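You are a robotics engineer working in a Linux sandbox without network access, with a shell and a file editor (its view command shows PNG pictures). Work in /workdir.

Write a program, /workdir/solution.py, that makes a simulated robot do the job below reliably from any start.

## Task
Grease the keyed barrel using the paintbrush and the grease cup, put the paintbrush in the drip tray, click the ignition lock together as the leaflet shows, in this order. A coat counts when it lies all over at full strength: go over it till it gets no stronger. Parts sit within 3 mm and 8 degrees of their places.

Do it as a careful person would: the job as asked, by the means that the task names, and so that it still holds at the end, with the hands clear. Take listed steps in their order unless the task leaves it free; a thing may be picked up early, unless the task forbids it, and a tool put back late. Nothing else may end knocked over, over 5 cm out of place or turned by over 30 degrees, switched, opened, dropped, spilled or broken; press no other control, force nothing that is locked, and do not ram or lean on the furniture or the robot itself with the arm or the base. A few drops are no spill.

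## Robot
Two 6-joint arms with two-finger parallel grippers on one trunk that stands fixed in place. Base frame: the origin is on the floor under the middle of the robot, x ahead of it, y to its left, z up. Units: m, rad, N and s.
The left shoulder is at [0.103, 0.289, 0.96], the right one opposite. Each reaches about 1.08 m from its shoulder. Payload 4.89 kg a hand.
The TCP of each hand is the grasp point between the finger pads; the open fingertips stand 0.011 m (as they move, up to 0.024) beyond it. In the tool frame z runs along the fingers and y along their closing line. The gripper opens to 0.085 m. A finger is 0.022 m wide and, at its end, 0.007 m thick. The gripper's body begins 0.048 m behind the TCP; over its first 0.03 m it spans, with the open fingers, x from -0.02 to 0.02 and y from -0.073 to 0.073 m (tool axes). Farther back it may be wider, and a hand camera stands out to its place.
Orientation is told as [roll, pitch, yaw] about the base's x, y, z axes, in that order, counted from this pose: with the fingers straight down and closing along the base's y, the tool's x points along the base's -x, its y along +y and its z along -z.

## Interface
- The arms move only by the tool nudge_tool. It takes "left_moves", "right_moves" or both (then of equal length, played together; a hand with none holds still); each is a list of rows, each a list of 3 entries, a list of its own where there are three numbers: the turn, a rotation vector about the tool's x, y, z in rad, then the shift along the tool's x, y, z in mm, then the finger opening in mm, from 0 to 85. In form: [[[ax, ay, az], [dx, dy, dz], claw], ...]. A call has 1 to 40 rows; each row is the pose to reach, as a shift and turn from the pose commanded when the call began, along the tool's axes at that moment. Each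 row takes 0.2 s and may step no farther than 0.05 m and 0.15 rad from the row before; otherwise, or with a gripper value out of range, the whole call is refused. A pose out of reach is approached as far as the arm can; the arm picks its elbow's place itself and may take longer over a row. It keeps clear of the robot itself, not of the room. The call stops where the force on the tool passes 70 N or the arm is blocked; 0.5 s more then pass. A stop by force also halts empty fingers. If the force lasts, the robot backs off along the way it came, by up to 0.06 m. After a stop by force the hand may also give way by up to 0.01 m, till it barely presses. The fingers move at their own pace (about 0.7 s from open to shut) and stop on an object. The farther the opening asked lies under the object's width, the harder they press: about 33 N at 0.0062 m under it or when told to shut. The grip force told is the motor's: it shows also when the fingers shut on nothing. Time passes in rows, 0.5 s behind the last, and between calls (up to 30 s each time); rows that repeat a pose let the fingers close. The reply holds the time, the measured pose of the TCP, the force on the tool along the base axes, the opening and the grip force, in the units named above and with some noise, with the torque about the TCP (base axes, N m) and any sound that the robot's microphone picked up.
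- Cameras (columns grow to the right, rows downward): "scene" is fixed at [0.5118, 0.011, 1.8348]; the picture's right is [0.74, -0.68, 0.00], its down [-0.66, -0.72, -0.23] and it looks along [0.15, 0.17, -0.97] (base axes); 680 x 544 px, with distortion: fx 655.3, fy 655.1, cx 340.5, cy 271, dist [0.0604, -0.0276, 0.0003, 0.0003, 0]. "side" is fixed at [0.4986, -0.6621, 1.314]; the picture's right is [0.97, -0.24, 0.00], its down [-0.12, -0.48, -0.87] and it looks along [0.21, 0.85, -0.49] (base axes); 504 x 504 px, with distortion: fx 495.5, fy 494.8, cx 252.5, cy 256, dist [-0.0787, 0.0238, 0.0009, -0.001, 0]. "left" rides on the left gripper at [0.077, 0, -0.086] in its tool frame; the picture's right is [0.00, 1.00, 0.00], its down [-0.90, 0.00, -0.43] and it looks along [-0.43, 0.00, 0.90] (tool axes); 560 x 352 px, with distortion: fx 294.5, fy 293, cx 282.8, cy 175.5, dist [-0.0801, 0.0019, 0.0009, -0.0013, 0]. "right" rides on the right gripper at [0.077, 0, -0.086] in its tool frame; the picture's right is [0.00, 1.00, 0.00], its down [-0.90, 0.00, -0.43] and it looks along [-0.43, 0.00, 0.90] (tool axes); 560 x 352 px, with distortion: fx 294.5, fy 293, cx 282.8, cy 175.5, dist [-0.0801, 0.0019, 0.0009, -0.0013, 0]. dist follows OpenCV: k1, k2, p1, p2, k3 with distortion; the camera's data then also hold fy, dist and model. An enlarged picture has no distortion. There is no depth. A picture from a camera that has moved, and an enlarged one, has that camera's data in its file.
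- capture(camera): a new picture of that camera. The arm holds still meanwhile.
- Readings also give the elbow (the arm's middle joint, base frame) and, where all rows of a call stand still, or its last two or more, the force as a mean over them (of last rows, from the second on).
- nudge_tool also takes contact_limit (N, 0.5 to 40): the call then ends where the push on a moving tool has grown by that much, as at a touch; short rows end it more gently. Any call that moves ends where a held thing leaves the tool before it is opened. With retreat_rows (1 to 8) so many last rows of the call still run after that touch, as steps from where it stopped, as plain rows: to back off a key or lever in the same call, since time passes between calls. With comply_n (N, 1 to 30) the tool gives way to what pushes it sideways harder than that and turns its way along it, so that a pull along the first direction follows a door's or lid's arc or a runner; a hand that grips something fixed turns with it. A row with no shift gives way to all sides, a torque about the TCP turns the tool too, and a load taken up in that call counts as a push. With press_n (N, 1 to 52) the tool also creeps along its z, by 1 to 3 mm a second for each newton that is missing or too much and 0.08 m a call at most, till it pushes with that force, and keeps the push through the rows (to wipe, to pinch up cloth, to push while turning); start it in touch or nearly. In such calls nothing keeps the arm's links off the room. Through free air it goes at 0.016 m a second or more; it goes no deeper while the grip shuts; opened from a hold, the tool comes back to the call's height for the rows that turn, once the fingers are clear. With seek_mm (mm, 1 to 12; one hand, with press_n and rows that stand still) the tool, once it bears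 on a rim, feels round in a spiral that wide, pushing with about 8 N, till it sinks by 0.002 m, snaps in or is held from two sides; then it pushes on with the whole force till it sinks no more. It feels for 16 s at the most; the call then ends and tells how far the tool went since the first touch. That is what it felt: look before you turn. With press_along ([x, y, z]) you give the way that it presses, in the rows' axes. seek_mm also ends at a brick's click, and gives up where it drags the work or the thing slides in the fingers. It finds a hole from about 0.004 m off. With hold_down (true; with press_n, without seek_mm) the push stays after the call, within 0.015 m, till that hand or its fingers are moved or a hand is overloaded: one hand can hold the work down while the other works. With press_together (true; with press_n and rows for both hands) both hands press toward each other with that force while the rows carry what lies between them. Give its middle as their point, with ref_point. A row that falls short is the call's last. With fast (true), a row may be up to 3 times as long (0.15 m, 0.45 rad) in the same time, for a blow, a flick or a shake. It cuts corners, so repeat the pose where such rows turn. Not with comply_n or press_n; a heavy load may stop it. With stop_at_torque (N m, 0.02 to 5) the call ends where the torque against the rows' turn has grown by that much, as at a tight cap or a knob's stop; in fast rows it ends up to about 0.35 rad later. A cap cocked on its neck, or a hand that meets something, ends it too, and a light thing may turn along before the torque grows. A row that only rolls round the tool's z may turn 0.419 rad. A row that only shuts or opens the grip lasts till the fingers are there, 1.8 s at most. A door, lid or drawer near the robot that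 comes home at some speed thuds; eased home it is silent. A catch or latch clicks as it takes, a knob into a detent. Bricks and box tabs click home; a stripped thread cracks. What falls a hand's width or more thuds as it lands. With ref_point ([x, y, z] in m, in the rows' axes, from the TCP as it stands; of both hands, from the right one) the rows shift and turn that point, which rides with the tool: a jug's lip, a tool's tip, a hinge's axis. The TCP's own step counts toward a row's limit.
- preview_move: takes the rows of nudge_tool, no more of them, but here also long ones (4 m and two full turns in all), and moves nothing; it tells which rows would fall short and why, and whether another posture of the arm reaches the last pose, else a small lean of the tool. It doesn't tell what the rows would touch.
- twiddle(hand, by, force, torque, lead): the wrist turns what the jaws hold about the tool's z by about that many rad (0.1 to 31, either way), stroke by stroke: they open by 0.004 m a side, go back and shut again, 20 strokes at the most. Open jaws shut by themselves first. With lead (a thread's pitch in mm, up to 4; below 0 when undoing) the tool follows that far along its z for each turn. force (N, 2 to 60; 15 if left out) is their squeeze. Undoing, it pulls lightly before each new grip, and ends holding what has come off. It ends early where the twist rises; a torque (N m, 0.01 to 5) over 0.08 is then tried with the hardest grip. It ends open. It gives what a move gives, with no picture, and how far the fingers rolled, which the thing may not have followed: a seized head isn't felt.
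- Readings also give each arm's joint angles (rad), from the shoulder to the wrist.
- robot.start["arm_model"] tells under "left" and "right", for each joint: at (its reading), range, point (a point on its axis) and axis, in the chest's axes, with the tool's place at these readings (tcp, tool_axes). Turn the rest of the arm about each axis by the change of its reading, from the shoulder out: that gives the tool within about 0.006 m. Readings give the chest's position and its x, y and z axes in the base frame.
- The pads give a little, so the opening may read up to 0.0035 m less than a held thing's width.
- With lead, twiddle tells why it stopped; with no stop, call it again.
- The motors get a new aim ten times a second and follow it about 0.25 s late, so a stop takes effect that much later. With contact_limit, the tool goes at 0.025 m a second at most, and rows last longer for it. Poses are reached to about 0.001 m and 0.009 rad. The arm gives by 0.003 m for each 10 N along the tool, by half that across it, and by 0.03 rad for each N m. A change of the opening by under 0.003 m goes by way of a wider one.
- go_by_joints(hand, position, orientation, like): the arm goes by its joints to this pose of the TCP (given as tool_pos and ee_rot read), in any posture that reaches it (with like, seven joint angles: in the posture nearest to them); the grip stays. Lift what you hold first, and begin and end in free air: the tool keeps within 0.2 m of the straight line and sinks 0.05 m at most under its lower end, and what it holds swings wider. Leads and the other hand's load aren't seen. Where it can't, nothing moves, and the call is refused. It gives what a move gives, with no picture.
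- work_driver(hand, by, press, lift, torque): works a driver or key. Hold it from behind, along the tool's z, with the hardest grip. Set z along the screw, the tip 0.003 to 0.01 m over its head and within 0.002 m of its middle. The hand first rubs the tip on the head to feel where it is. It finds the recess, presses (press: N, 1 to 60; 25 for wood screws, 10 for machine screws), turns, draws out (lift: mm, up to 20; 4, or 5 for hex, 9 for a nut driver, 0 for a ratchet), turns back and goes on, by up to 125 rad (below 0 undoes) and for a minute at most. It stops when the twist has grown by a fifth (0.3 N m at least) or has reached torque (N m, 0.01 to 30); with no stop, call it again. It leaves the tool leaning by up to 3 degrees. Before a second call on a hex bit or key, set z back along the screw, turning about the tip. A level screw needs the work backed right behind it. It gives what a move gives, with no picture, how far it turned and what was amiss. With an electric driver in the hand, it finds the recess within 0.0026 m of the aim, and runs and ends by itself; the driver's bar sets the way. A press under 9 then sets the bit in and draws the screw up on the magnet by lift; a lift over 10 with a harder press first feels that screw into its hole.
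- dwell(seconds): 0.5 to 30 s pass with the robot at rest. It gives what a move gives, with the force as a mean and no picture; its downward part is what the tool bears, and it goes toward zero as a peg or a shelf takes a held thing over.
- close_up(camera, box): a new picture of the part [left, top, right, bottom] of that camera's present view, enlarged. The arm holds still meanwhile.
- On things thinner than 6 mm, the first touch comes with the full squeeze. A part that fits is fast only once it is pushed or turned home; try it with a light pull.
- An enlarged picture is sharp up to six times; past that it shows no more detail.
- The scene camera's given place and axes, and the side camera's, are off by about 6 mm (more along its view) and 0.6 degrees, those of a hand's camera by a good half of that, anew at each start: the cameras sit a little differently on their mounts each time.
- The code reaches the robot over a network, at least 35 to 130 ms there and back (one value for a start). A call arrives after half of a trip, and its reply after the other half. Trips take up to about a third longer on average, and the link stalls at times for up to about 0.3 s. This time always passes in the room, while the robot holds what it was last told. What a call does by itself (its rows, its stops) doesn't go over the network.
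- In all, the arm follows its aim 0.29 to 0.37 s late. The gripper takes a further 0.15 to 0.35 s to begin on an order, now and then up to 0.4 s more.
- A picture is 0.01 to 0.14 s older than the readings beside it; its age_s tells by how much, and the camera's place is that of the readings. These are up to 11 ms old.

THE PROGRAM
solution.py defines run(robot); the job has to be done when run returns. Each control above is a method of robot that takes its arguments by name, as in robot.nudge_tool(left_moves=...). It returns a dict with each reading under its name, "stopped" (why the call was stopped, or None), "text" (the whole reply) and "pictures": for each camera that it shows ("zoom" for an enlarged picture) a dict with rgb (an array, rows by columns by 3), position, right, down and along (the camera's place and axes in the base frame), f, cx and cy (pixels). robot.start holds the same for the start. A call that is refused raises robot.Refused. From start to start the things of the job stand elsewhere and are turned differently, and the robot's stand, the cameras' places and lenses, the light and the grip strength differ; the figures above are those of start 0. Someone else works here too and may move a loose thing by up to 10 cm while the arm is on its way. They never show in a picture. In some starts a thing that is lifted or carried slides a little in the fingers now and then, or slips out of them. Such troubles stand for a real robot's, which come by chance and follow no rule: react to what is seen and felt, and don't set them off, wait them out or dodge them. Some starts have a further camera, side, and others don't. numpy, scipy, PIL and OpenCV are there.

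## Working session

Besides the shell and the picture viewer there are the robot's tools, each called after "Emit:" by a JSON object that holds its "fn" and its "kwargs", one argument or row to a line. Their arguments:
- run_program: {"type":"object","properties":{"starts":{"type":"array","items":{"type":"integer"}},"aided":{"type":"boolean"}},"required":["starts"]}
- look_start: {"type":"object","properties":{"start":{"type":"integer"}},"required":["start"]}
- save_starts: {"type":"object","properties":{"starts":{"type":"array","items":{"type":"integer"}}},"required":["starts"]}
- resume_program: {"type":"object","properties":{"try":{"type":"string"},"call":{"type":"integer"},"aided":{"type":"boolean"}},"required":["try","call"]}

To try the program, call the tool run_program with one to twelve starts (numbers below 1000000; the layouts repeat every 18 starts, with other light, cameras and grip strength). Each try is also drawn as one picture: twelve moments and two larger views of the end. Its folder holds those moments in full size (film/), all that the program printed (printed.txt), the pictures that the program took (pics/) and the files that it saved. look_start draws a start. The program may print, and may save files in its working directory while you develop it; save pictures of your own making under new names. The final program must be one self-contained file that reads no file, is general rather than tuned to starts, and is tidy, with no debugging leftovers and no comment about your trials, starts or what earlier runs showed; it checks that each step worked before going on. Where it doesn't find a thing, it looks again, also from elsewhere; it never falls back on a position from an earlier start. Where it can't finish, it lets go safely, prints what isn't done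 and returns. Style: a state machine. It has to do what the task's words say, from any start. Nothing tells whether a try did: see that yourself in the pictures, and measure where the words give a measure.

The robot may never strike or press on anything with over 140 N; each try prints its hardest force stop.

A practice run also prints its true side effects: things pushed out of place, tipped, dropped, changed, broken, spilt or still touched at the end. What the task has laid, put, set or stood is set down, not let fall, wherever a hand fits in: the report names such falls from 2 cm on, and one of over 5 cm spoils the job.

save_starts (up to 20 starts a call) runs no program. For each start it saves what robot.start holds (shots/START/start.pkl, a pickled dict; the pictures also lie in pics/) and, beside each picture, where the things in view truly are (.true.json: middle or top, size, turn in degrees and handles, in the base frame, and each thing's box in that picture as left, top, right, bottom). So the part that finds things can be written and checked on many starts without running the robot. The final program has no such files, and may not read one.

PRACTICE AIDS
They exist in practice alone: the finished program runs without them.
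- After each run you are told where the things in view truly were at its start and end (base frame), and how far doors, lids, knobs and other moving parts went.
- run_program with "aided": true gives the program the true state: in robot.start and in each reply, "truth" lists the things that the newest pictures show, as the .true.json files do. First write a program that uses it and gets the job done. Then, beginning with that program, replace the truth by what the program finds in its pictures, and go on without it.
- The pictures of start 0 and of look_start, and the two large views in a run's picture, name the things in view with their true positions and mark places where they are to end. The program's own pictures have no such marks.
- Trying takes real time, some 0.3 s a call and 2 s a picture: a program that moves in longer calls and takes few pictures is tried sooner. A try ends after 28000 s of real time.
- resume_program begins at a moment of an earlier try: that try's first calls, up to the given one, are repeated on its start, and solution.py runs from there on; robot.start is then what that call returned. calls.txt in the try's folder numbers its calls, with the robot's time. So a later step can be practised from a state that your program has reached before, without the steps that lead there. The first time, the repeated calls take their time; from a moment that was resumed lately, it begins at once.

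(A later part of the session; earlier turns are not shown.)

```bash
cd /workdir; ls runs/026_start4 | head -30; cat runs/026_start4/log.txt | cut -c1-200 | sed -n 1,150p
```

```text
calls.txt
film
film.png
log.txt
pics
printed.txt
rec.pkl
solution.py
v0025_over.jpg
v0029_ins_cup.jpg
v0033_ins_tray.jpg
v0037_ins_rush.jpg
v0041_ins_base.jpg
v0045_ins_otor.jpg
v0049_ins_ring.jpg
v0053_ins_sing.jpg
v0057_ins_cap.jpg
v0061_ins_rrel.jpg
v0063_ref_rrel.jpg
v0073_ref_rush.jpg
v0081_ref_cup.jpg
v0089_wei_rush.jpg
v0099_wei_rush.jpg
v0111_wei_rrel.jpg
v0112_coat1.jpg
v0116_wei_rrel.jpg
v0117_coat-1.jpg
v0120_ref_cup.jpg
v0128_wei_rush.jpg
v0139_wei_rush.jpg
   0.0 #0        0 s  ORIENT
  24.8 #10     cal left [765.8 -17.3 739.6] -0.49 [-0.1 -0.2 -0.4]
  45.4 #18     cal right [766.  -17.1 739.7] 0.14 [ 0.   0.  -0.3]
  45.4 #18      45 s  SURVEY
  64.3 #29     inspect grease cup [ -28.6 -186.5   -0.4] t0 y4 s0.79 raw0.79 guess[ -28.8 -186.    25.7] | err[ 0.4  0.3 -0.7] Tt0 Ty131.0
  76.7 #33     inspect drip tray [103.1 -89.1  -1.6] t0 y0 s0.78 raw0.78 guess[103.5 -90.1   6.1] | err[ 0.9  0.8 -1. ] Tt0 Ty-90.0
  92.3 #37     inspect paintbrush [-125.1   53.6   25.3] t90 y0 s0.78 raw0.78 guess[-124.4  -78.6   25.1] | err[ 0.2 -0.1 -0.5] Tt0 Ty90.0
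 105.2 #41     inspect switch base [-36.8 236.9   8. ] t0 y151 s0.70 raw0.69 guess[-30.1 231.8  19.6] | err[ 0.5  0.1 -0.1] Tt0 Ty62.0
 120.4 #45     inspect contact rotor [-124.3  207.3   -0.6] t0 y0 s0.81 raw0.81 guess[-123.4  206.5    9. ] | err[ 0.6  0.1 -0.9] Tt0 Ty10.0
 130.9 #49     inspect detent ring [101.9 138.8  -0.5] t0 y-0 s0.90 raw0.90 guess[100.1 137.    3.9] | err[-0.2 -0.4 -0.9] Tt0 Ty-5.0
 143.5 #53     inspect ignition housing [-171.6  142.8   -0.6] t0 y-12 s0.65 raw0.64 guess[-170.7  141.7   20.7] | err[ 0.3 -0.4 -1.2] Tt0 Ty-101.0
 162.5 #57     inspect face cap [ 38.8 -28.9  10.3] t1 y-51 s0.77 raw0.77 guess[ 35.1 -29.3  23.3] | err[-0.3 -0.1  0.4] Tt0 Ty-5.0
 172.6 #61     inspect keyed barrel [146.  205.2   0.5] t0 y-16 s0.64 raw0.64 guess[143.2 201.7  18. ] | err[ 0.1  0.  -0.4] Tt0 Ty-105.0
 172.6 #61     173 s  TAKE_BARREL
 172.6 #61     grip keyed barrel left c0.0 w6.4 a0 z40 lean0 goal [-34.6 115.1   8.1] t0 y0
 181.1 #63     refine keyed barrel [145.7 205.2   0.6] t0 y-16 s0.60 d[-0.3  0.   0. ][ 0.2 -0.  -0.8] | err[-0.2 -0.  -0.4] Tt0 Ty-105.0
 190.3 #69     gripped w=6.3 f=31
 195.1 #71     195 s  TAKE_BRUSH
 195.1 #71     grip paintbrush right c4.3 w8.0 a60 z84 lean30 goal [102.9  41.4  19.7] t90 y0
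 201.6 #73     refine paintbrush [-125.3   51.8   25.2] t90 y0 s0.67 d[-0.2 -1.7 -0. ][-0.1 -0.   0.2] | err[ 0.4 -1.8 -0.4] Tt0 Ty90.0
 208.5 #77     gripped w=7.5 f=32
 209.9 #78     210 s  GREASE
 216.9 #81     refine grease cup [ -28.7 -187.4   -0.5] t0 y4 s0.53 d[-0.2 -0.9 -0.1][ 0.1  0.1 -0. ] | err[ 0.3 -0.6 -0.8] Tt0 Ty131.0
 222.1 #83      feel right free [ -28.3 -187.6   45.5] t18 y39 F[ 0.1 -0.7  0. ] left [-0.  -0.1 -0. ]
 224.4 #84       ~ ['stopped in row 9 (right hand): the force on the tool changed by as much as was asked; the commanded pose now l']
 224.4 #84      feel right touched [ -28.6 -187.4   39.7] t18 y39 F[-0.1 -0.5  0.6] left [  0.4  -0.2 -14.2]
 234.9 #89     weigh paintbrush [-96.6 -70.2 100.4] t90 y38 s0.60 tool d[ 0.  -1.1  0.9][0.  0.3 0.8] | err[ 0.1 -1.6 -1. ] Tt2 Ty129.0
 241.9 #93      press 1 {'rows': 10, 'hold_down': True} [-105.9  -59.8  101.1] t90 y39 F[ 0.3 -0.1  0.1]
 264.3 #99     weigh paintbrush [-98.6 -71.5 103.3] t91 y38 s0.45 tool d[-1.4  0.5 -2.2][ 0.  -1.5  0.5] | err[-1.2 -1.4 -2.2] Tt5 Ty129.0
 272.3 #104     press 1 {'rows': 10, 'hold_down': True} [-106.7  -60.9  100.4] t90 y39 F[-0.3 -0.2 -0.7]
 292.0 #111    weigh keyed barrel [-110.7  -54.9   82.4] t0 y178 s0.58 tool d[-0.1  0.3 -0.6][-0.1  0.1  0. ] | err[ 0.2 -0.   0.4] Tt1 Ty88.0
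 292.0 #112    strength 1 [[66, 55, 43, 43, 48, 61], [59, 48, 40, 39, 41, 51]]
 302.1 #116    weigh keyed barrel [-110.5  -54.4   82.5] t1 y-2 s0.58 tool d[ 0.1 -0.  -0.1][ 0.  -0.5  0. ] | err[0.1 0.4 0.6] Tt1 Ty-92.0
 302.1 #117    strength -1 [[62, 52, 42, 42, 48, 60], [58, 45, 38, 37, 42, 51]]
 310.9 #120    refine grease cup [ -29.  -187.4   -0.5] t0 y4 s0.51 d[-0.3  0.  -0.1][0. 0. 0.] | err[-0.  -0.5 -0.9] Tt0 Ty131.0
 315.7 #122     feel right free [ -28.6 -187.5   45.1] t18 y37 F[ 1.1  0.7 -0.2] left [-0.1  0.   0.4]
 318.3 #123      ~ ['stopped in row 10 (right hand): the force on the tool changed by as much as was asked; the commanded pose now ']
 318.3 #123     feel right touched [ -28.2 -187.5   39.4] t18 y37 F[0.4 0.5 0.6] left [ -0.5   0.  -13.9]
 332.0 #128    weigh paintbrush [-96.6 -71.8  99.9] t90 y38 s0.46 tool d[-0.   0.1 -0.5][ 0.  -0.3 -0. ] | err[-1.5 -2.1 -2.3] Tt7 Ty129.0
 340.0 #133     press 1 {'rows': 10, 'hold_down': True} [-105.6  -60.5  100.1] t90 y39 F[0.3 0.3 0. ]
 363.8 #139    weigh paintbrush [-97.4 -71.7  99.7] t89 y39 s0.58 tool d[0.2 0.1 0.7][-0.1  1.  -0.2] | err[-0.9 -1.8 -0.4] Tt8 Ty129.0
 370.8 #143     press 1 {'rows': 10, 'hold_down': True} [-105.8  -60.2   99.7] t90 y38 F[ 0.9 -1.2 -1.1]
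 394.8 #150    weigh keyed barrel [-109.8  -55.7   82.5] t1 y178 s0.60 tool d[ 0.1  0.2 -0.3][-0.1  0.5  0.1] | err[-0.2 -0.7  0.6] Tt1 Ty89.0
 394.8 #151    strength 1 [[66, 56, 43, 43, 48, 60], [57, 47, 40, 38, 40, 50]]
 404.7 #155    weigh keyed barrel [-109.9  -53.4   82. ] t1 y-2 s0.58 tool d[-0.4 -0.   0. ][ 0.  -0.5  0.1] | err[-0.4  0.4  1.1] Tt1 Ty-91.0
 404.7 #156    strength -1 [[61, 51, 40, 40, 44, 57], [57, 46, 36, 36, 40, 50]]
 409.4 #157    409 s  STOW_BRUSH
 413.2 #159    refine drip tray [105.7 -89.9  -1.6] t0 y-1 s0.58 d[ 2.6 -0.9  0. ][ 0.1  0.  -0.7] | err[ 3.6 -0.1 -1. ] Tt0 Ty-90.0
 417.6 #161     feel right free [106.6  40.6  30.3] t90 y-0 F[ 0.1 -0.5 -0.2] left [ 0.2 -0.1  0.8]
 418.7 #162     lined up [106.5  40.7  30.5] t90 y-0 goal [107.1  40.5  22.9] t90 y-1
 422.4 #163      ~ ['stopped in row 15 (right hand): the force on the tool changed by as much as was asked; the commanded pose now ']
 422.4 #163     feel right touched [106.2  39.3  18.5] t90 y-0 F[0.2 0.1 0.7] left [ 0.6  1.2 -5.4]
 426.2 #166     let go right
 426.2 #166    426 s  STAND_BARREL
 430.8 #168     feel left free [-32.6 115.1  16.6] t0 y-0 F[ 0.2 -0.6 -0.2] left [-2.2  0.1 -0.6]
 433.7 #171    weigh keyed barrel [-33.3 114.8  15.5] t1 y-0 s0.59 tool d[ 0.5 -0.2  0.6][0.1 0.5 0. ] | err[-0.1  0.7  0.6] Tt0 Ty-90.0
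 437.8 #174     lined up [-34.7 114.5  16.1] t0 y-0 goal [-34.6 115.1   8.1] t0 y-0
 440.5 #175      ~ ['stopped in row 10 (left hand): the force on the tool changed by as much as was asked; the commanded pose now l']
 440.5 #175     feel left touched [-34.7 115.1   9.1] t0 y-0 F[ 0.2 -0.8 -0.3] left [  0.1  -0.1 -11.1]
 444.3 #178     let go left
 453.9 #182    inspect keyed barrel [-34.2 114.7   8.7] t0 y0 s0.68 raw0.68 guess[-34.7 115.1  38.5] | err[-0.2 -0.4 -0.3] Tt0 Ty-90.0
 453.9 #182    454 s  SURVEY
 468.1 #190    scores [0.6, 0.61, 0.46, 0.45, 0.69, 0.7, 0.65, 0.65, 0.37]
 468.1 #190    468 s  FIT_PART
 468.1 #190    grip switch base left c1.0 w32.4 a0 z13 lean0 goal [ 0. -0. 10.] t0 y-0
 482.6 #192    refine switch base [-36.8 236.8   8.1] t0 y150 s0.73 d[ 0.  -0.1  0. ][ 0.1 -0.2 -0.5] | err[ 0.5 -0.   0. ] Tt0 Ty62.0
 492.1 #198    gripped w=31.9 f=32
 501.6 #201     feel left free [-0.9 -0.3 25.6] t0 y-0 F[0.9 0.  0. ] left [1.  0.4 0.4]
 507.1 #204    weigh switch base [-1.1 -0.3 26.1] t1 y2 s0.62 tool d[-0.2 -0.1 -0.6][-0.   0.4 -2.1] | err[-0.6 -0.8  1. ] Tt1 Ty-89.0
 512.2 #207     lined up [-0.4  0.5 22.7] t0 y-0 goal [-0.1  0.2 10.1] t0 y-0
 513.8 #208      ~ ['stopped in row 5 (left hand): the force on the tool changed by as much as was asked; the commanded pose now li']
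 513.8 #208     feel left touched [-0.6  0.5 17.5] t0 y-0 F[ 0.3 -0.4  0.2] left [  0.4  -0.3 -10.4]
 516.2 #209     press 8 {'rows': 8} [-0.2  0.3 17.1] t0 y-0 F[-0.6  0.6  7.2]
 519.1 #211     eased [-0.1  0.2 17.2] t0 y-0 F[0.2 0.  2. ]
 519.1 #213    weigh switch base [-0.1  0.1 17.3] t0 y-1 s0.64 tool d[-0.1  0.  -0.1][0.1 0.1 0.6] | err[-0.5  0.   0.3] Tt1 Ty-91.0
 523.9 #214      ~ ['the left tool went since the first touch: [-0.0001, 0.0001, -0.0068]', 'stopped in row 8 (left hand): it sank and bears again, or is held from two sides; the commanded pose is now
 523.9 #214     press 8 {'rows': 8, 'seek_mm': 3} [-0.  -0.1 10.4] t0 y-1 F[-0.5 -0.7  1.7]
 523.9 #214     eased [-0.  -0.1 10.4] t0 y-1 F[-0.5 -0.7  1.7]
 523.9 #216    weigh switch base [ 0.1 -0.1 10.5] t0 y-1 s0.61 tool d[ 0.   0.1 -0.1][-0.2 -0.2 -0. ] | err[-0.5 -0.1  0.4] Tt0 Ty-91.0
 529.4 #219     let go left
 529.4 #221    refine switch base [ 0.1  0.3 10.5] t0 y-0 s0.66 d[0.2 0.1 0.4][-0.1  0.  -0.4] | err[-0.4  0.2  0.4] Tt0 Ty-91.0
 529.4 #221    529 s  SURVEY
 542.0 #229    scores [0.6, 0.61, 0.46, 0.69, 0.69, 0.65, 0.65, 0.38]
 542.0 #229    542 s  FIT_PART
 542.0 #229    grip contact rotor right c3.0 w22 a0 z13 lean0 goal [ 0. -0. 24.] t0 y-15
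 563.0 #231    refine contact rotor [-124.3  208.    -0.5] t0 y0 s0.85 d[0.  0.7 0. ][-0.   0.1  0. ] | err[ 0.7  0.8 -0.9] Tt0 Ty10.0
 572.0 #237    gripped w=21.7 f=32
 578.5 #240     feel right free [ 0.7  0.2 42.6] t0 y-15 F[-0.1 -0.2 -1.1] left [-0.6 -0.3 -0.6]
 584.0 #243    weigh contact rotor [-1.3 -0.1 44. ] t2 y-15 s0.65 tool d[ 1.1 -0.1 -1.4][ 0.2  1.8 -0.1] | err[-1.2 -0.2  0.6] Tt1 Ty-4.0
 584.0 #243    refine switch base [-0.2  0.3 10.5] t0 y-1 s0.57 d[-0.3  0.   0. ][ 0.1 -0.1 -0.6] | err[-0.7  0.3  0.4] Tt0 Ty-91.0
 589.2 #246     lined up [-0.2 -0.4 37.5] t0 y-16 goal [-0.2  0.3 24. ] t0 y-16
 591.7 #247      ~ ['stopped in row 9 (right hand): the force on the tool changed by as much as was asked; the commanded pose now l']
 591.7 #247     feel right touched [-0.8  0.7 25.3] t0 y-16 F[0.5 0.  0.5] left [ 0.5 -0.2 -4.3]
 596.0 #250     let go right
 596.0 #252    refine contact rotor [-0.7  1.3 24.7] t0 y-16 s0.74 d[-0.5  1.   0.7][0.  0.1 0. ] | err[-0.8  0.1  0.3] Tt0 Ty-6.0
 596.0 #252    596 s  SURVEY
 608.6 #260    scores [0.6, 0.61, 0.46, 0.69, 0.64, 0.64, 0.38]
 608.6 #260    609 s  FIT_PART
 608.6 #260    grip detent ring left c5.5 w28 a0 z2 lean0 goal [ 0. -0. 34.] t0 y-45
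 623.8 #262    refine detent ring [102.1 139.   -0.5] t0 y-0 s0.88 d[0.2 0.2 0.1][-0.  -0.1  0. ] | err[-0.  -0.2 -0.8] Tt0 Ty-5.0
 632.9 #268    gripped w=27.2 f=32
 639.0 #271     feel left free [-0.2 -0.1 51.3] t0 y-45 F[-0.4  0.7 -0.4] left [ 0.2 -0.1  0.7]
 644.4 #274    weigh detent ring [-0.6  0.6 53. ] t0 y-45 s0.64 tool d[ 0.7 -0.  -1.6][ 0.  -0.1 -0.1] | err[-0.7  0.5  0.7] Tt0 Ty-50.0
 644.4 #274    refine contact rotor [-0.4  1.9 24.8] t0 y-16 s0.49 d[0.3 0.6 0.1][-0.1  0.   0. ] | err[-0.5  0.7  0.4] Tt0 Ty-6.0
 646.5 #275     lined up [-0.8  1.6 47.9] t0 y-45 goal [-0.4  1.9 34. ] t0 y-45
 649.1 #276      ~ ['stopped in row 9 (left hand): the force on the tool changed by as much as was asked; the commanded pose now li']
 649.1 #276     feel left touched [ 0.1  2.5 35.2] t0 y-45 F[ 0.3 -0.9  0.4] left [-0.5 -0.6 -4.2]
 653.2 #279     let go left
 653.2 #281    refine detent ring [ 0.2  2.  34.2] t1 y-45 s0.84 d[0.6 0.2 0.2][-0.7  0.3  0. ] | err[ 0.2 -0.1 -0.1] Tt0 Ty-48.0
 653.2 #281    653 s  SURVEY
 665.4 #289    scores [0.6, 0.61, 0.46, 0.64, 0.65, 0.38]
 665.4 #289    665 s  FIT_PART
 665.4 #289    grip ignition housing left c0.0 w24.4 a0 z20 lean0 goal [ 0. -0. 29.] t0 y-0
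 675.3 #291    refine ignition housing [-171.9  143.    -0.5] t0 y-12 s0.68 d[-0.2  0.1  0.1][ 0.   0.  -0.1] | err[ 0.  -0.2 -1.1] Tt0 Ty-101.0
 682.5 #295    gripped w=23.4 f=32
 688.7 #298     feel left free [-0.1  1.1 50.3] t0 y0 F[-0.1  0.7 -0.8] left [ 0.1 -1.1  0.7]
 694.1 #301    weigh ignition housing [-0.5  1.3 51.4] t1 y2 s0.55 tool d[ 0.4  0.  -1.1][ 0.1  0.8 -1.6] | err[-0.3  0.1 -0.1] Tt0 Ty-88.0
 694.1 #301    refine switch base [-0.7  0.7 10.4] t0 y-1 s0.55 d[-0.5  0.4 -0.1][-0.1 -0.1  0.6] | err[-0.2 -0.4  0.3] Tt0 Ty-90.0
 697.4 #302     lined up [-0.7  1.2 47. ] t0 y-0 goal [-0.7  0.7 29. ] t0 y-1
 700.1 #303      ~ ['heard: snap', 'stopped in row 10 (left hand): the force on the tool changed by as much as was asked; the commanded pose now l']
 700.1 #303     feel left touched [-0.5  0.9 29.9] t0 y-0 F[-0.5  0.2 -1.2] left [-0.1 -0.1 -3.9]
 704.2 #306     let go left
 704.2 #308    refine ignition housing [-0.2  0.1 29.9] t0 y-0 s0.62 d[ 0.5 -0.6  0.9][-0.2 -0.2  0.1] | err[-0.3  0.   0.3] Tt0 Ty-90.0
 704.2 #308    704 s  SURVEY
 717.6 #316    scores [0.59, 0.61, 0.46, 0.65, 0.37]
 717.6 #316    718 s  FIT_PART
 717.6 #316    grip face cap left c2.6 w30.2 a0 z5 lean1 goal [ 0. -0. 63.] t0 y-75
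 739.6 #318    refine face cap [ 39.  -28.9  10.3] t1 y-52 s0.77 d[ 0.2 -0.   0.1][-0.1 -0.1 -0. ] | err[-0.2 -0.1  0.5] Tt0 Ty-5.0
 748.7 #324    gripped w=28.6 f=32
 754.2 #327     feel left free [ 0.4  0.5 80.6] t0 y-75 F[ 1.2  0.3 -1.3] left [-0.2 -0.5  0.4]
 759.7 #330    weigh face cap [-0.4  0.3 81. ] t1 y-75 s0.59 tool d[ 0.1 -0.1 -0.4][ 0.4 -0.6  0.1] | err[-0.5  0.2  0.2] Tt1 Ty-29.0
 759.7 #330    refine ignition housing [ 0.   0.4 29.8] t0 y-1 s0.55 d[ 0.2  0.3 -0.1][ 0.1  0.2 -0.1] | err[-0.   0.3  0.2] Tt0 Ty-90.0
 763.8 #332     lined up [ 0.1  0.5 76.7] t0 y-76 goal [ 0.   0.4 63. ] t0 y-76
 766.3 #333      ~ ['stopped in row 9 (left hand): the force on the tool changed by as much as was asked; the commanded pose now li']
 766.3 #333     feel left touched [-0.1  0.3 64.8] t0 y-76 F[-0.5  0.2  1.7] left [ 0.1  0.1 -4.8]
 768.7 #334      ~ ['heard: snap']
 768.7 #334     press 20 {'rows': 8} [ 1.1 -0.1 57.8] t0 y-76 F[-1.4 -1.9 16.2]
 773.0 #337     eased [ 0.5  0.  58.1] t0 y-76 F[-0.2  0.   0.2]
 776.8 #340     let go left
 776.8 #342    refine face cap [ 0.   0.8 63.4] t0 y-76 s0.71 d[-0.   0.4  0.4][-0.3 -0.3 -0. ] | err[-0.1  0.6  0.6] Tt0 Ty-31.0
 776.8 #342    777 s  SURVEY
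 789.2 #350    scores [0.59, 0.61, 0.46, 0.37]
 789.2 #350    789 s  FIT_PART
 789.2 #350    grip keyed barrel left c0.1 w6.4 a0 z42 lean0 goal [ 0. -0. 39.] t0 y-0
 799.1 #352    refine keyed barrel [-34.4 115.3   8.7] t0 y-1 s0.72 d[-0.2  0.6  0. ][ 0.2 -0.  -0.8] | err[-0.4  0.1 -0.3] Tt0 Ty-90.0
 807.2 #357    gripped w=6.1 f=31
 812.8 #360     feel left free [ 0.3  1.  82.8] t0 y-0 F[ 0.3 -0.3 -0.9] left [-0.4 -1.   0.2]
 818.3 #363    weigh keyed barrel [-0.1  0.8 82.8] t1 y-0 s0.59 tool d[ 0.3 -0.1  0. ][0.5 0.4 0. ] | err[ 0.1 -0.1  0.8] Tt0 Ty-90.0
 818.3 #363    refine ignition housing [-0.3  0.2 29.7] t0 y-1 s0.56 d[-0.3 -0.2 -0.1][-0.   0.  -0.4] | err[-0.4  0.1  0.2] Tt0 Ty-90.0
 822.7 #365     lined up [-0.5  0.3 78.6] t0 y-1 goal [-0.3  0.2 39. ] t0 y-1
```

```bash
cd /workdir; mkdir -p data/r26; for s in 4 5 13; do cp runs/026_start$s/rec.pkl data/r26/rec$s.pkl; cp runs/026_start$s/log.txt data/r26/log$s.txt; done; cut -c1-170 runs/026_start5/log.txt | sed -n 5,45p; echo; grep -v "force on the tool changed" runs/026_start13/log.txt | cut -c1-170 | sed -n 5,125p
```

```text
  61.2 #29     inspect grease cup [ -41.8 -194.7   -0.1] t0 y5 s0.78 raw0.78 guess[ -41.3 -194.9   25.9] | err[0.1 0.1 0. ] Tt0 Ty-95.0
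  73.4 #33     inspect drip tray [ 98.  -87.   -1.6] t0 y179 s0.77 raw0.77 guess[ 96.8 -88.5   6.4] | err[-1.1  0.8 -0.4] Tt0 Ty-91.0
  88.4 #37     inspect paintbrush [-124.4   53.2   24.9] t90 y-180 s0.78 raw0.78 guess[-123.9  -78.4   24.9] | err[ 0.5 -0.5 -0.2] Tt0 Ty90.0
 101.4 #41     inspect switch base [-38.9 127.9   7.1] t0 y148 s0.72 raw0.72 guess[-33.5 122.7  19.3] | err[ 0.2 -0.2 -0.4] Tt0 Ty58.0
 115.7 #45     inspect contact rotor [ 25.9 -70.3  11.4] t90 y-1 s0.70 raw0.70 guess[ 24.8 -80.4  11.7] | err[-0.4  0.5  0.4] Tt90 Ty-1.0
 126.9 #49     inspect detent ring [-169.9  100.8   -1.3] t0 y0 s0.90 raw0.90 guess[-169.5   99.5    3.9] | err[-0.1 -0.4 -1.1] Tt0 Ty-12.0
 138.2 #53     inspect ignition housing [-147.3  284.3   -1.2] t0 y95 s0.61 raw0.61 guess[-147.6  281.8   20.5] | err[-0.5  0.1 -1.2] Tt0 Ty-175.0
 152.2 #57     inspect face cap [117.9 181.1  -0.5] t1 y-103 s0.80 raw0.80 guess[114.3 178.5   5.3] | err[-0.4 -0.1  0.1] Tt0 Ty9.0
 162.3 #61     inspect keyed barrel [-38.8  14.1  28.6] t96 y81 s0.51 raw0.51 guess[-4.3  7.5 18. ] | err[-0.1  0.2  1.8] Tt96 Ty-9.0
 162.3 #61     162 s  TAKE_BARREL
 162.3 #61     grip keyed barrel left c3.9 w13.0 a85 z10 lean11 goal [ 24.3 205.1  15.3] t90 y-55
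 184.4 #64     refine keyed barrel [-39.1  14.3  28.6] t96 y81 s0.57 d[-0.3  0.2 -0. ][ 0.  -0.   0.2] | err[-0.3  0.5  1.8] Tt96 Ty-9.0
 191.5 #69     gripped w=12.3 f=42
 200.1 #72      feel left free [ 25.3 204.8  22.5] t90 y-55 F[ 0.2  0.5 -0.2] left [-1.   0.3  0.8]
 205.4 #75     weigh keyed barrel [ 24.3 204.6  21.3] t91 y-55 s0.50 tool d[-1.1 -0.4  1.3][-0.4  0.6 -0. ] | err[ 0.  -0.5  0.1] Tt90 Ty148.0
 207.1 #76      lined up [ 24.4 205.4  22.9] t90 y-55 goal [ 24.3 205.1  15.3] t90 y-55
 209.8 #77       ~ ['stopped in row 10 (left hand): the force on the tool changed by as much as was asked; the commanded pose now l']
 209.8 #77      feel left touched [ 25.1 204.8  15.1] t90 y-55 F[-0.3  0.3  1.6] left [-0.7  0.3 -9.8]
 213.5 #80      let go left
 227.4 #85     inspect keyed barrel [ 24.4 204.6  15.9] t92 y-55 s0.57 raw0.57 guess[  1.  188.   15.1] | err[ 0.1 -0.3 -0.1] Tt94 Ty166.0
 227.4 #85     grip keyed barrel left c5.5 w13.0 a65 z16 lean27 goal [ 24.3 205.1   7.9] t0 y180
 243.0 #87     refine keyed barrel [ 24.  204.1  15.9] t92 y-55 s0.64 d[-0.4 -0.5  0. ][-0.   0.   0.2] | err[-0.3 -0.9 -0. ] Tt94 Ty166.0
 249.5 #91     gripped w=14.3 f=42
 259.1 #94      feel left free [ 24.1 205.1  16. ] t0 y-180 F[ 0.1 -0.6  0.5] left [ 0.1  0.1 -0.1]
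 259.1 #94   trouble: the right hand finds no place to look from
 259.1 #94     259 s  RECOVER
 260.4 #95      eased [ 24.1 205.1  16.1] t0 y-180 F[ 0.6 -0.2  0. ]
 261.7 #96      eased [-366.5 -542.5  278.2] F[-0.4 -1.   0. ]
 265.4 #98      feel left free [ 24.2 205.5  15.9] t0 y180 F[-0.1  0.3 -0.2] left [ 0.2 -0.4 -0.1]
 265.4 #98   trouble: the right hand finds no place to look from
 265.4 #98     265 s  RECOVER
 266.7 #99      eased [ 24.1 205.5  16. ] t0 y180 F[0.3 0.4 0.6]
 268.0 #100     eased [-366.5 -542.5  278.2] F[ 0.3  0.5 -0.1]
 271.5 #102     feel left free [ 24.7 205.1  16.1] t0 y-180 F[-0.9 -1.5  0.7] left [-0.4 -0.1 -0.3]
 271.5 #102  trouble: the right hand finds no place to look from
 271.5 #102    272 s  RECOVER
 272.8 #103     eased [ 24.8 205.1  16.2] t0 y-180 F[-0.5  0.   0.5]
 274.1 #104     eased [-366.5 -542.5  278.2] F[ 0.1 -0.3 -0.1]
 277.6 #106     feel left free [ 24.6 204.9  15.7] t0 y-180 F[-0.7 -0.5 -0.3] left [-0.3  0.3  0.2]
 277.6 #106  trouble: the right hand finds no place to look from
 277.6 #106    278 s  RECOVER

  62.2 #29     inspect grease cup [ -24.  -169.7   -0.2] t0 y11 s0.79 raw0.79 guess[ -23.6 -169.7   25.8] | err[-0.   0.2  0. ] Tt0 Ty-54.0
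  74.1 #33     inspect drip tray [131.2 -45.5  -2. ] t0 y-0 s0.78 raw0.78 guess[131.7 -46.8   6. ] | err[-1.9  0.3 -0.8] Tt0 Ty-90.0
  89.5 #37     inspect paintbrush [-125.9   52.9   25.1] t90 y0 s0.77 raw0.77 guess[-124.   -79.6   25. ] | err[-0.2 -0.7  0.7] Tt0 Ty90.0
 102.6 #41     inspect switch base [-23.1 136.3   9.2] t0 y101 s0.75 raw0.75 guess[-22.9 126.8  19.2] | err[ 0.2 -0.1  1.7] Tt0 Ty11.0
 122.8 #46     inspect contact rotor [-167.8   49.6   -1.7] t0 y-0 s0.83 raw0.83 guess[-166.4   46.5    8.9] | err[ 0.1  0.4 -1.5] Tt0 Ty83.0
 133.4 #50     inspect detent ring [-18.4 319.1   0.9] t1 y-0 s0.89 raw0.89 guess[-20.  314.8   3.8] | err[0.6 0.  1.1] Tt0 Ty-64.0
 145.2 #54     inspect ignition housing [-60.4   8.2   4.7] t18 y45 s0.74 raw0.74 guess[-64.8   6.3  24.6] | err[-0.7 -0.1 -1.3] Tt17 Ty132.0
 159.1 #58     inspect face cap [-183.3  -52.7   -0.9] t1 y-154 s0.79 raw0.79 guess[-182.2  -54.4    5.4] | err[-0.3  0.3 -0.2] Tt0 Ty49.0
 176.8 #62     inspect keyed barrel [-128.6  207.4    2.4] t0 y97 s0.66 raw0.66 guess[-128.9  203.2   29.3] | err[0.2 0.1 2. ] Tt0 Ty6.0
 176.8 #62     177 s  TAKE_BARREL
 176.8 #62     grip keyed barrel left c0.1 w6.4 a0 z40 lean0 goal [-125.7  144.4   -0.1] t0 y-180
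 186.1 #64     refine keyed barrel [-128.6  207.2    2.4] t0 y98 s0.67 d[ 0.  -0.2  0. ][-0.1  0.4  0.9] | err[ 0.5 -0.1  2. ] Tt0 Ty6.0
 192.9 #68     gripped w=6.4 f=31
 196.5 #70     196 s  TAKE_BRUSH
 196.5 #70     grip paintbrush right c4.6 w8.0 a60 z100 lean30 goal [131.5  85.   22.6] t90 y-0
 203.4 #72     refine paintbrush [-125.1   50.2   25.1] t90 y0 s0.69 d[ 0.8 -2.7 -0. ][-0.2 -0.  -0.1] | err[ 0.4 -3.4  1. ] Tt0 Ty90.0
 209.9 #76     gripped w=7.7 f=32
 211.5 #77     212 s  GREASE
 218.3 #80     refine grease cup [ -23.7 -169.7   -0.1] t0 y11 s0.45 d[0.3 0.  0.1][-0.1  0.1 -0. ] | err[0.3 0.2 0.1] Tt0 Ty-54.0
 223.1 #82      feel right free [ -23.2 -169.6   45.5] t18 y37 F[ 0.4 -0.4 -0.3] left [-0.3  0.1  0.4]
 225.2 #83      feel right touched [ -23.1 -169.4   41. ] t18 y37 F[0.7 0.3 1.3] left [ -0.4  -0.1 -15.1]
 235.9 #88     weigh paintbrush [-101.7  -71.7   95.5] t89 y38 s0.54 tool d[-0.1  3.2  4.9][-0.1  1.4 -0.8] | err[-1.  -1.1 -0.3] Tt37 Ty127.0
 241.5 #91      press 1 {'rows': 10, 'hold_down': True} [-105.4  -60.6   99.1] t90 y37 F[ 1.9 -0.9 -0.5]
 265.1 #97     weigh paintbrush [-94.8 -68.1 102.1] t90 y37 s0.56 tool d[-1.2 -4.5  0.4][ 0.  -0.2  0.2] | err[ 1.7  1.5 -3.1] Tt38 Ty127.0
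 271.7 #101     press 1 {'rows': 10, 'hold_down': True} [-105.7  -60.1  100.6] t90 y37 F[ 0.4  0.1 -0.5]
 290.9 #108    weigh keyed barrel [-108.9  -54.8   80.8] t1 y175 s0.60 tool d[-0.7  0.1  1.5][-0.5 -0.3  0. ] | err[ 0.8 -0.2  1.4] Tt1 Ty85.0
 290.9 #109    strength 1 [[63, 52, 42, 41, 48, 59], [55, 44, 38, 36, 40, 50]]
 300.4 #113    weigh keyed barrel [-108.9  -55.7   81.4] t0 y-5 s0.63 tool d[ 0.3  0.  -0.1][0.  0.3 0. ] | err[-0.2  0.2  1. ] Tt0 Ty-95.0
 300.4 #114    strength -1 [[14, 11, 17, 33, 47, 59], [15, 13, 17, 29, 40, 50]]
 308.9 #117    refine grease cup [ -24.5 -170.4   -0. ] t0 y11 s0.43 d[-0.8 -0.7  0.1][ 0.1 -0.1  0. ] | err[-0.5 -0.5  0.2] Tt0 Ty-54.0
 313.8 #119     feel right free [ -25.3 -170.5   45.9] t18 y37 F[-0.5  0.2 -0.1] left [0.7 0.4 0.2]
 316.1 #120     feel right touched [ -25.2 -170.4   39.4] t18 y37 F[ 0.5 -0.5  0.1] left [  0.6   0.3 -13.3]
 330.4 #125    weigh paintbrush [-97.4 -74.9  97.8] t88 y38 s0.48 tool d[1.7 0.7 0.9][-0.   1.4  0. ] | err[ 2.   0.5 -3. ] Tt38 Ty127.0
 336.9 #129     press 1 {'rows': 10, 'hold_down': True} [-104.5  -60.5   99.9] t90 y37 F[ 1.8 -2.8  0.3]
 359.3 #135    weigh paintbrush [-99.1 -72.4 100.8] t90 y37 s0.46 tool d[-0.3  1.8 -0.2][-0.   0.3 -0.4] | err[ 1.3 -0.1 -2. ] Tt38 Ty127.0
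 364.9 #138     press 1 {'rows': 10, 'hold_down': True} [-106.7  -59.9  100.1] t90 y37 F[ 0.1 -0.9 -0.1]
 389.1 #145    weigh keyed barrel [-110.2  -54.2   88.6] t1 y175 s0.13 tool d[ 0.5  1.5 -6.6][-0.1 -0.9  0.1] | err[ 0.3  1.6 14.2] Tt41 Ty85.0
 389.1 #145  trouble: the keyed barrel is not seen in the left hand
 389.1 #145    389 s  RECOVER
 391.2 #146     eased [-109.9  -55.8   82. ] t0 y175 F[ 0.  -0.6 -0.7]
 392.6 #147     eased [-159.2 -139.5  142.2] t90 y37 F[-0.5 -0.4  0. ]
 401.2 #150     feel right free [-126.    52.4   40.9] t90 y0 F[ 0.5 -0.1 -0.6] left [1.  0.6 0. ]
 402.2 #151     lined up [-125.2   53.1   40.7] t90 y0 goal [-125.2   53.    25. ] t90 y0
 405.2 #152     feel right touched [-125.5   53.2   32.2] t90 y0 F[-0.5 -0.7  0.5] left [  0.4  -0.2 -17.2]
 409.0 #155     let go right
 416.1 #157     feel left free [-125.2  145.3    7.4] t0 y45 F[ 0.1 -0.7 -1. ] left [-0.3 -0.6  0.5]
 418.6 #160    weigh keyed barrel [-122.2  146.3   16.4] t2 y45 s0.28 tool d[ 3.   1.5 -9. ][ 0.2 -2.3  0. ] | err[ 3.7  0.8 16. ] Tt42 Ty-45.0
 422.4 #163     lined up [-125.8  144.2    8.8] t0 y45 goal [-125.7  144.4   -0.1] t0 y45
 423.6 #164     feel left touched [-125.7  145.4    8.2] t0 y45 F[ 0.2 -0.1  0.2] left [  0.3  -0.8 -18.3]
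 427.5 #167     let go left
 436.4 #171    inspect keyed barrel [-111.9  161.4    7.3] t82 y43 s0.51 raw0.51 guess[-125.8  145.3   37.6] | err[-0.5 -0.3  1.5] Tt82 Ty-45.0
 436.4 #171    436 s  SURVEY
 453.8 #179    scores [0.59, 0.62, 0.54, 0.43, 0.64, 0.45, 0.52, 0.66, 0.16]
 453.8 #179    454 s  TAKE_BARREL
 453.8 #179    grip keyed barrel right c1.4 w6.4 a65 z51 lean17 goal [-125.7  144.4   -0.1] t0 y-45
 467.3 #181    refine keyed barrel [-113.6  159.8    7.3] t82 y43 s0.63 d[-1.7 -1.6 -0. ][-0.  -0.   0.2] | err[-2.1 -2.   1.5] Tt82 Ty-45.0
 473.8 #185    gripped w=6.3 f=31
 482.9 #188     feel right free [-124.8  143.8    7. ] t0 y-45 F[-1.1 -0.3 -0.4] left [-0.7  0.5  0.8]
 488.3 #191    weigh keyed barrel [-126.3  145.4    5.4] t2 y-45 s0.59 tool d[-0.6  0.1  2.7][-0.5  1.8 -0.1] | err[ 0.  -0.5  1. ] Tt0 Ty-135.0
 490.2 #192     lined up [-125.5  144.3    7.4] t0 y-45 goal [-125.7  144.4   -0.1] t0 y-45
 492.7 #193     feel right touched [-125.3  145.1    1.2] t0 y-45 F[-0.2 -0.1  0.6] left [ -0.4  -0.5 -11.3]
 496.6 #196     let go right
 510.0 #201    inspect keyed barrel [-125.1  144.4    1.7] t0 y135 s0.65 raw0.65 guess[-125.3  145.1   30.6] | err[-0.   0.1  1.3] Tt0 Ty-135.0
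 510.0 #201    grip keyed barrel left c0.1 w6.4 a0 z40 lean0 goal [-125.7  144.4   -0.1] t0 y-180
 517.6 #203    refine keyed barrel [-124.9  144.4    1.7] t0 y136 s0.61 d[ 0.2 -0.1  0. ][-0.2  0.1  0.6] | err[0.3 0.2 1.4] Tt0 Ty-135.0
 524.3 #207    gripped w=6.5 f=31
 528.3 #209    528 s  TAKE_BRUSH
 528.3 #209    grip paintbrush right c4.7 w8.0 a60 z84 lean30 goal [131.5  85.   22.6] t90 y-0
 535.2 #211    refine paintbrush [-125.4   50.3   24.9] t90 y0 s0.68 d[-0.1 -2.7 -0. ][-0.1 -0.   0.1] | err[ 0.3 -2.3 -0.6] Tt46 Ty90.0
 541.8 #215    gripped w=6.6 f=31
 543.1 #216    543 s  GREASE
 549.9 #219    refine grease cup [ -23.5 -169.8    0.1] t0 y11 s0.53 d[1.  0.6 0.1][-0.2  0.1 -0. ] | err[0.5 0.2 0.3] Tt0 Ty-54.0
 554.8 #221     feel right free [ -23.2 -170.4   46.6] t18 y37 F[0.3 0.6 1.2] left [-0.4  1.  -0.5]
 556.9 #222     feel right touched [ -23.3 -170.5   40.6] t18 y37 F[0.2 0.5 1.7] left [ -0.3   1.1 -14.5]
 569.0 #227    weigh paintbrush [-99.7 -73.8  96.1] t88 y38 s0.50 tool d[-0.1  2.5  3.7][-0.   1.7 -1.2] | err[-0.2 -1.4  0.3] Tt43 Ty127.0
 574.7 #230     press 1 {'rows': 10, 'hold_down': True} [-106.   -61.2   99.2] t90 y37 F[-0.2 -1.2 -0.3]
 598.5 #236    weigh paintbrush [-92.1 -71.  101.5] t91 y37 s0.51 tool d[-0.7 -3.8 -1.9][ 0.  -1.1  0.4] | err[ 2.5  1.1 -3.1] Tt39 Ty126.0
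 605.2 #240     press 1 {'rows': 10, 'hold_down': True} [-104.7  -61.3   99.9] t90 y37 F[-0.3  0.3  0.2]
 624.4 #247    weigh keyed barrel [-109.6  -55.8   78.7] t0 y175 s0.62 tool d[ 0.  -0.   2.2][-0.1 -0.2 -0. ] | err[0.2 0.1 1.3] Tt0 Ty-95.0
 624.4 #248    strength 1 [[62, 51, 42, 42, 48, 60], [57, 46, 38, 38, 43, 52]]
 634.0 #252    weigh keyed barrel [-110.3  -55.7   81.8] t0 y-5 s0.62 tool d[ 0.3 -0.1  0.5][0.  0.3 0. ] | err[-0.4  0.2  1.4] Tt0 Ty85.0
 634.0 #253    strength -1 [[60, 49, 40, 41, 47, 59], [55, 44, 37, 35, 40, 50]]
 637.8 #254      ~ ['left hand out of reach, approached as far as the arm can: row 10 (row 10: joint 6 at its end (1 is at the shou']
 637.8 #254  trouble: the left arm did not arrive: it fell short
 637.8 #254    638 s  RECOVER
 639.2 #255     eased [-130.4  248.6   81. ] t0 y-5 F[ 0.7 -0.6 -0.8]
 640.5 #256     eased [-149.8 -152.   147.3] t90 y37 F[ 0.3  0.3 -0.7]
 647.8 #259     feel right free [-126.6   53.4   40.5] t90 y-0 F[ 0.7 -0.1 -0.6] left [ 1.8 -0.4  0.1]
 650.7 #262     lined up [-125.6   52.3   41.4] t90 y0 goal [-125.2   53.    25. ] t90 y0
 654.8 #263     feel right touched [-124.8   53.3   27.1] t90 y0 F[0.6 0.6 0.5] left [ -0.5  -0.2 -11.6]
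 658.5 #266     let go right
 663.2 #268     feel left free [-125.6  146.1    8.4] t0 y45 F[-0.7 -0.1 -0.8] left [-0.2 -1.2 -0.5]
 665.8 #271    weigh keyed barrel [-125.9  145.5    8.1] t1 y45 s0.60 tool d[-0.6  0.1  0.3][-0.1  0.3  0. ] | err[-1.  -0.9  0.7] Tt0 Ty135.0
 669.6 #274     lined up [-126.3  145.     8. ] t0 y45 goal [-125.7  144.4   -0.1] t0 y45
 672.4 #275     feel left touched [-125.6  144.1    0.5] t0 y45 F[0.2 0.5 0.6] left [  0.1   0.3 -10.6]
 676.3 #278     let go left
 685.1 #282    inspect keyed barrel [-124.4  144.5    1.8] t1 y46 s0.61 raw0.61 guess[-125.7  144.1   29.9] | err[ 0.4 -0.4  1.4] Tt0 Ty135.0
 685.1 #282    685 s  SURVEY
 698.1 #290    scores [0.59, 0.63, 0.53, 0.43, 0.65, 0.45, 0.52, 0.66, 0.34]
 698.1 #290    698 s  TAKE_BARREL
 698.1 #290    grip keyed barrel left c0.1 w6.4 a0 z40 lean1 goal [-125.7  144.4   -0.1] t0 y0
 708.4 #292    refine keyed barrel [-124.5  144.6    1.8] t0 y46 s0.63 d[-0.1  0.   0. ][-0.   0.1  0.2] | err[ 0.4 -0.3  1.4] Tt0 Ty135.0
 717.3 #298    gripped w=6.5 f=31
 721.3 #300    721 s  TAKE_BRUSH
 721.3 #300    grip paintbrush right c4.7 w8.0 a60 z84 lean30 goal [131.5  85.   22.6] t90 y-0
 728.3 #302    refine paintbrush [-125.   53.   25.] t90 y0 s0.68 d[ 0.3 -0.1  0. ][-0.2 -0.   0. ] | err[ 0.7 -0.7 -0.2] Tt51 Ty90.0
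 737.1 #308    gripped w=6.2 f=31
 738.5 #309    738 s  GREASE
 745.4 #312    refine grease cup [ -23.3 -170.     0.2] t0 y11 s0.52 d[ 0.2 -0.2  0.1][-0.1  0.1 -0. ] | err[0.7 0.1 0.4] Tt0 Ty-54.0
 750.2 #314     feel right free [ -23.9 -169.4   46. ] t18 y37 F[-0.5 -0.1 -0.1] left [ 0.5 -0.2  0.3]
 752.9 #315     feel right touched [ -23.7 -169.3   38.9] t18 y37 F[1.7 0.5 0.9] left [  0.3  -0.3 -12.6]
 763.1 #320    weigh paintbrush [-95.6 -72.6  99.7] t89 y38 s0.43 tool d[ 0.1 -0.3 -1.1][-0.1  0.2 -0.7] | err[ 2.5 -0.7  1.1] Tt40 Ty127.0
 769.7 #324     press 1 {'rows': 10, 'hold_down': True} [-105.   -61.8   99.9] t90 y37 F[ 0.7 -0.8 -1.2]
 778.5 #325  trouble: the keyed barrel slipped out of the left hand
 778.5 #325    778 s  RECOVER
 779.3 #326      ~ ['stopped in row 2 (left hand): the held thing left the tool; the commanded pose is now the measured one']
 779.3 #326     eased [-110.3  -55.4  142.5] F[ 0.2  0.6 -0.2]
 780.7 #327     eased [-105.4  -61.    99.5] t90 y37 F[-0.7  1.  -0.8]
 792.4 #330     feel right free [-125.1   53.6   40.9] t90 y0 F[-0.1 -0.6  0.5] left [-0.4 -0.5 -0.5]
 795.3 #333     lined up [-125.7   53.4   39.4] t90 y0 goal [-125.2   53.    28. ] t90 y0
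 797.3 #334     feel right touched [-124.9   53.5   35.5] t90 y0 F[ 0.  -0.1  0.8] left [ -0.1  -0.4 -17.6]
```

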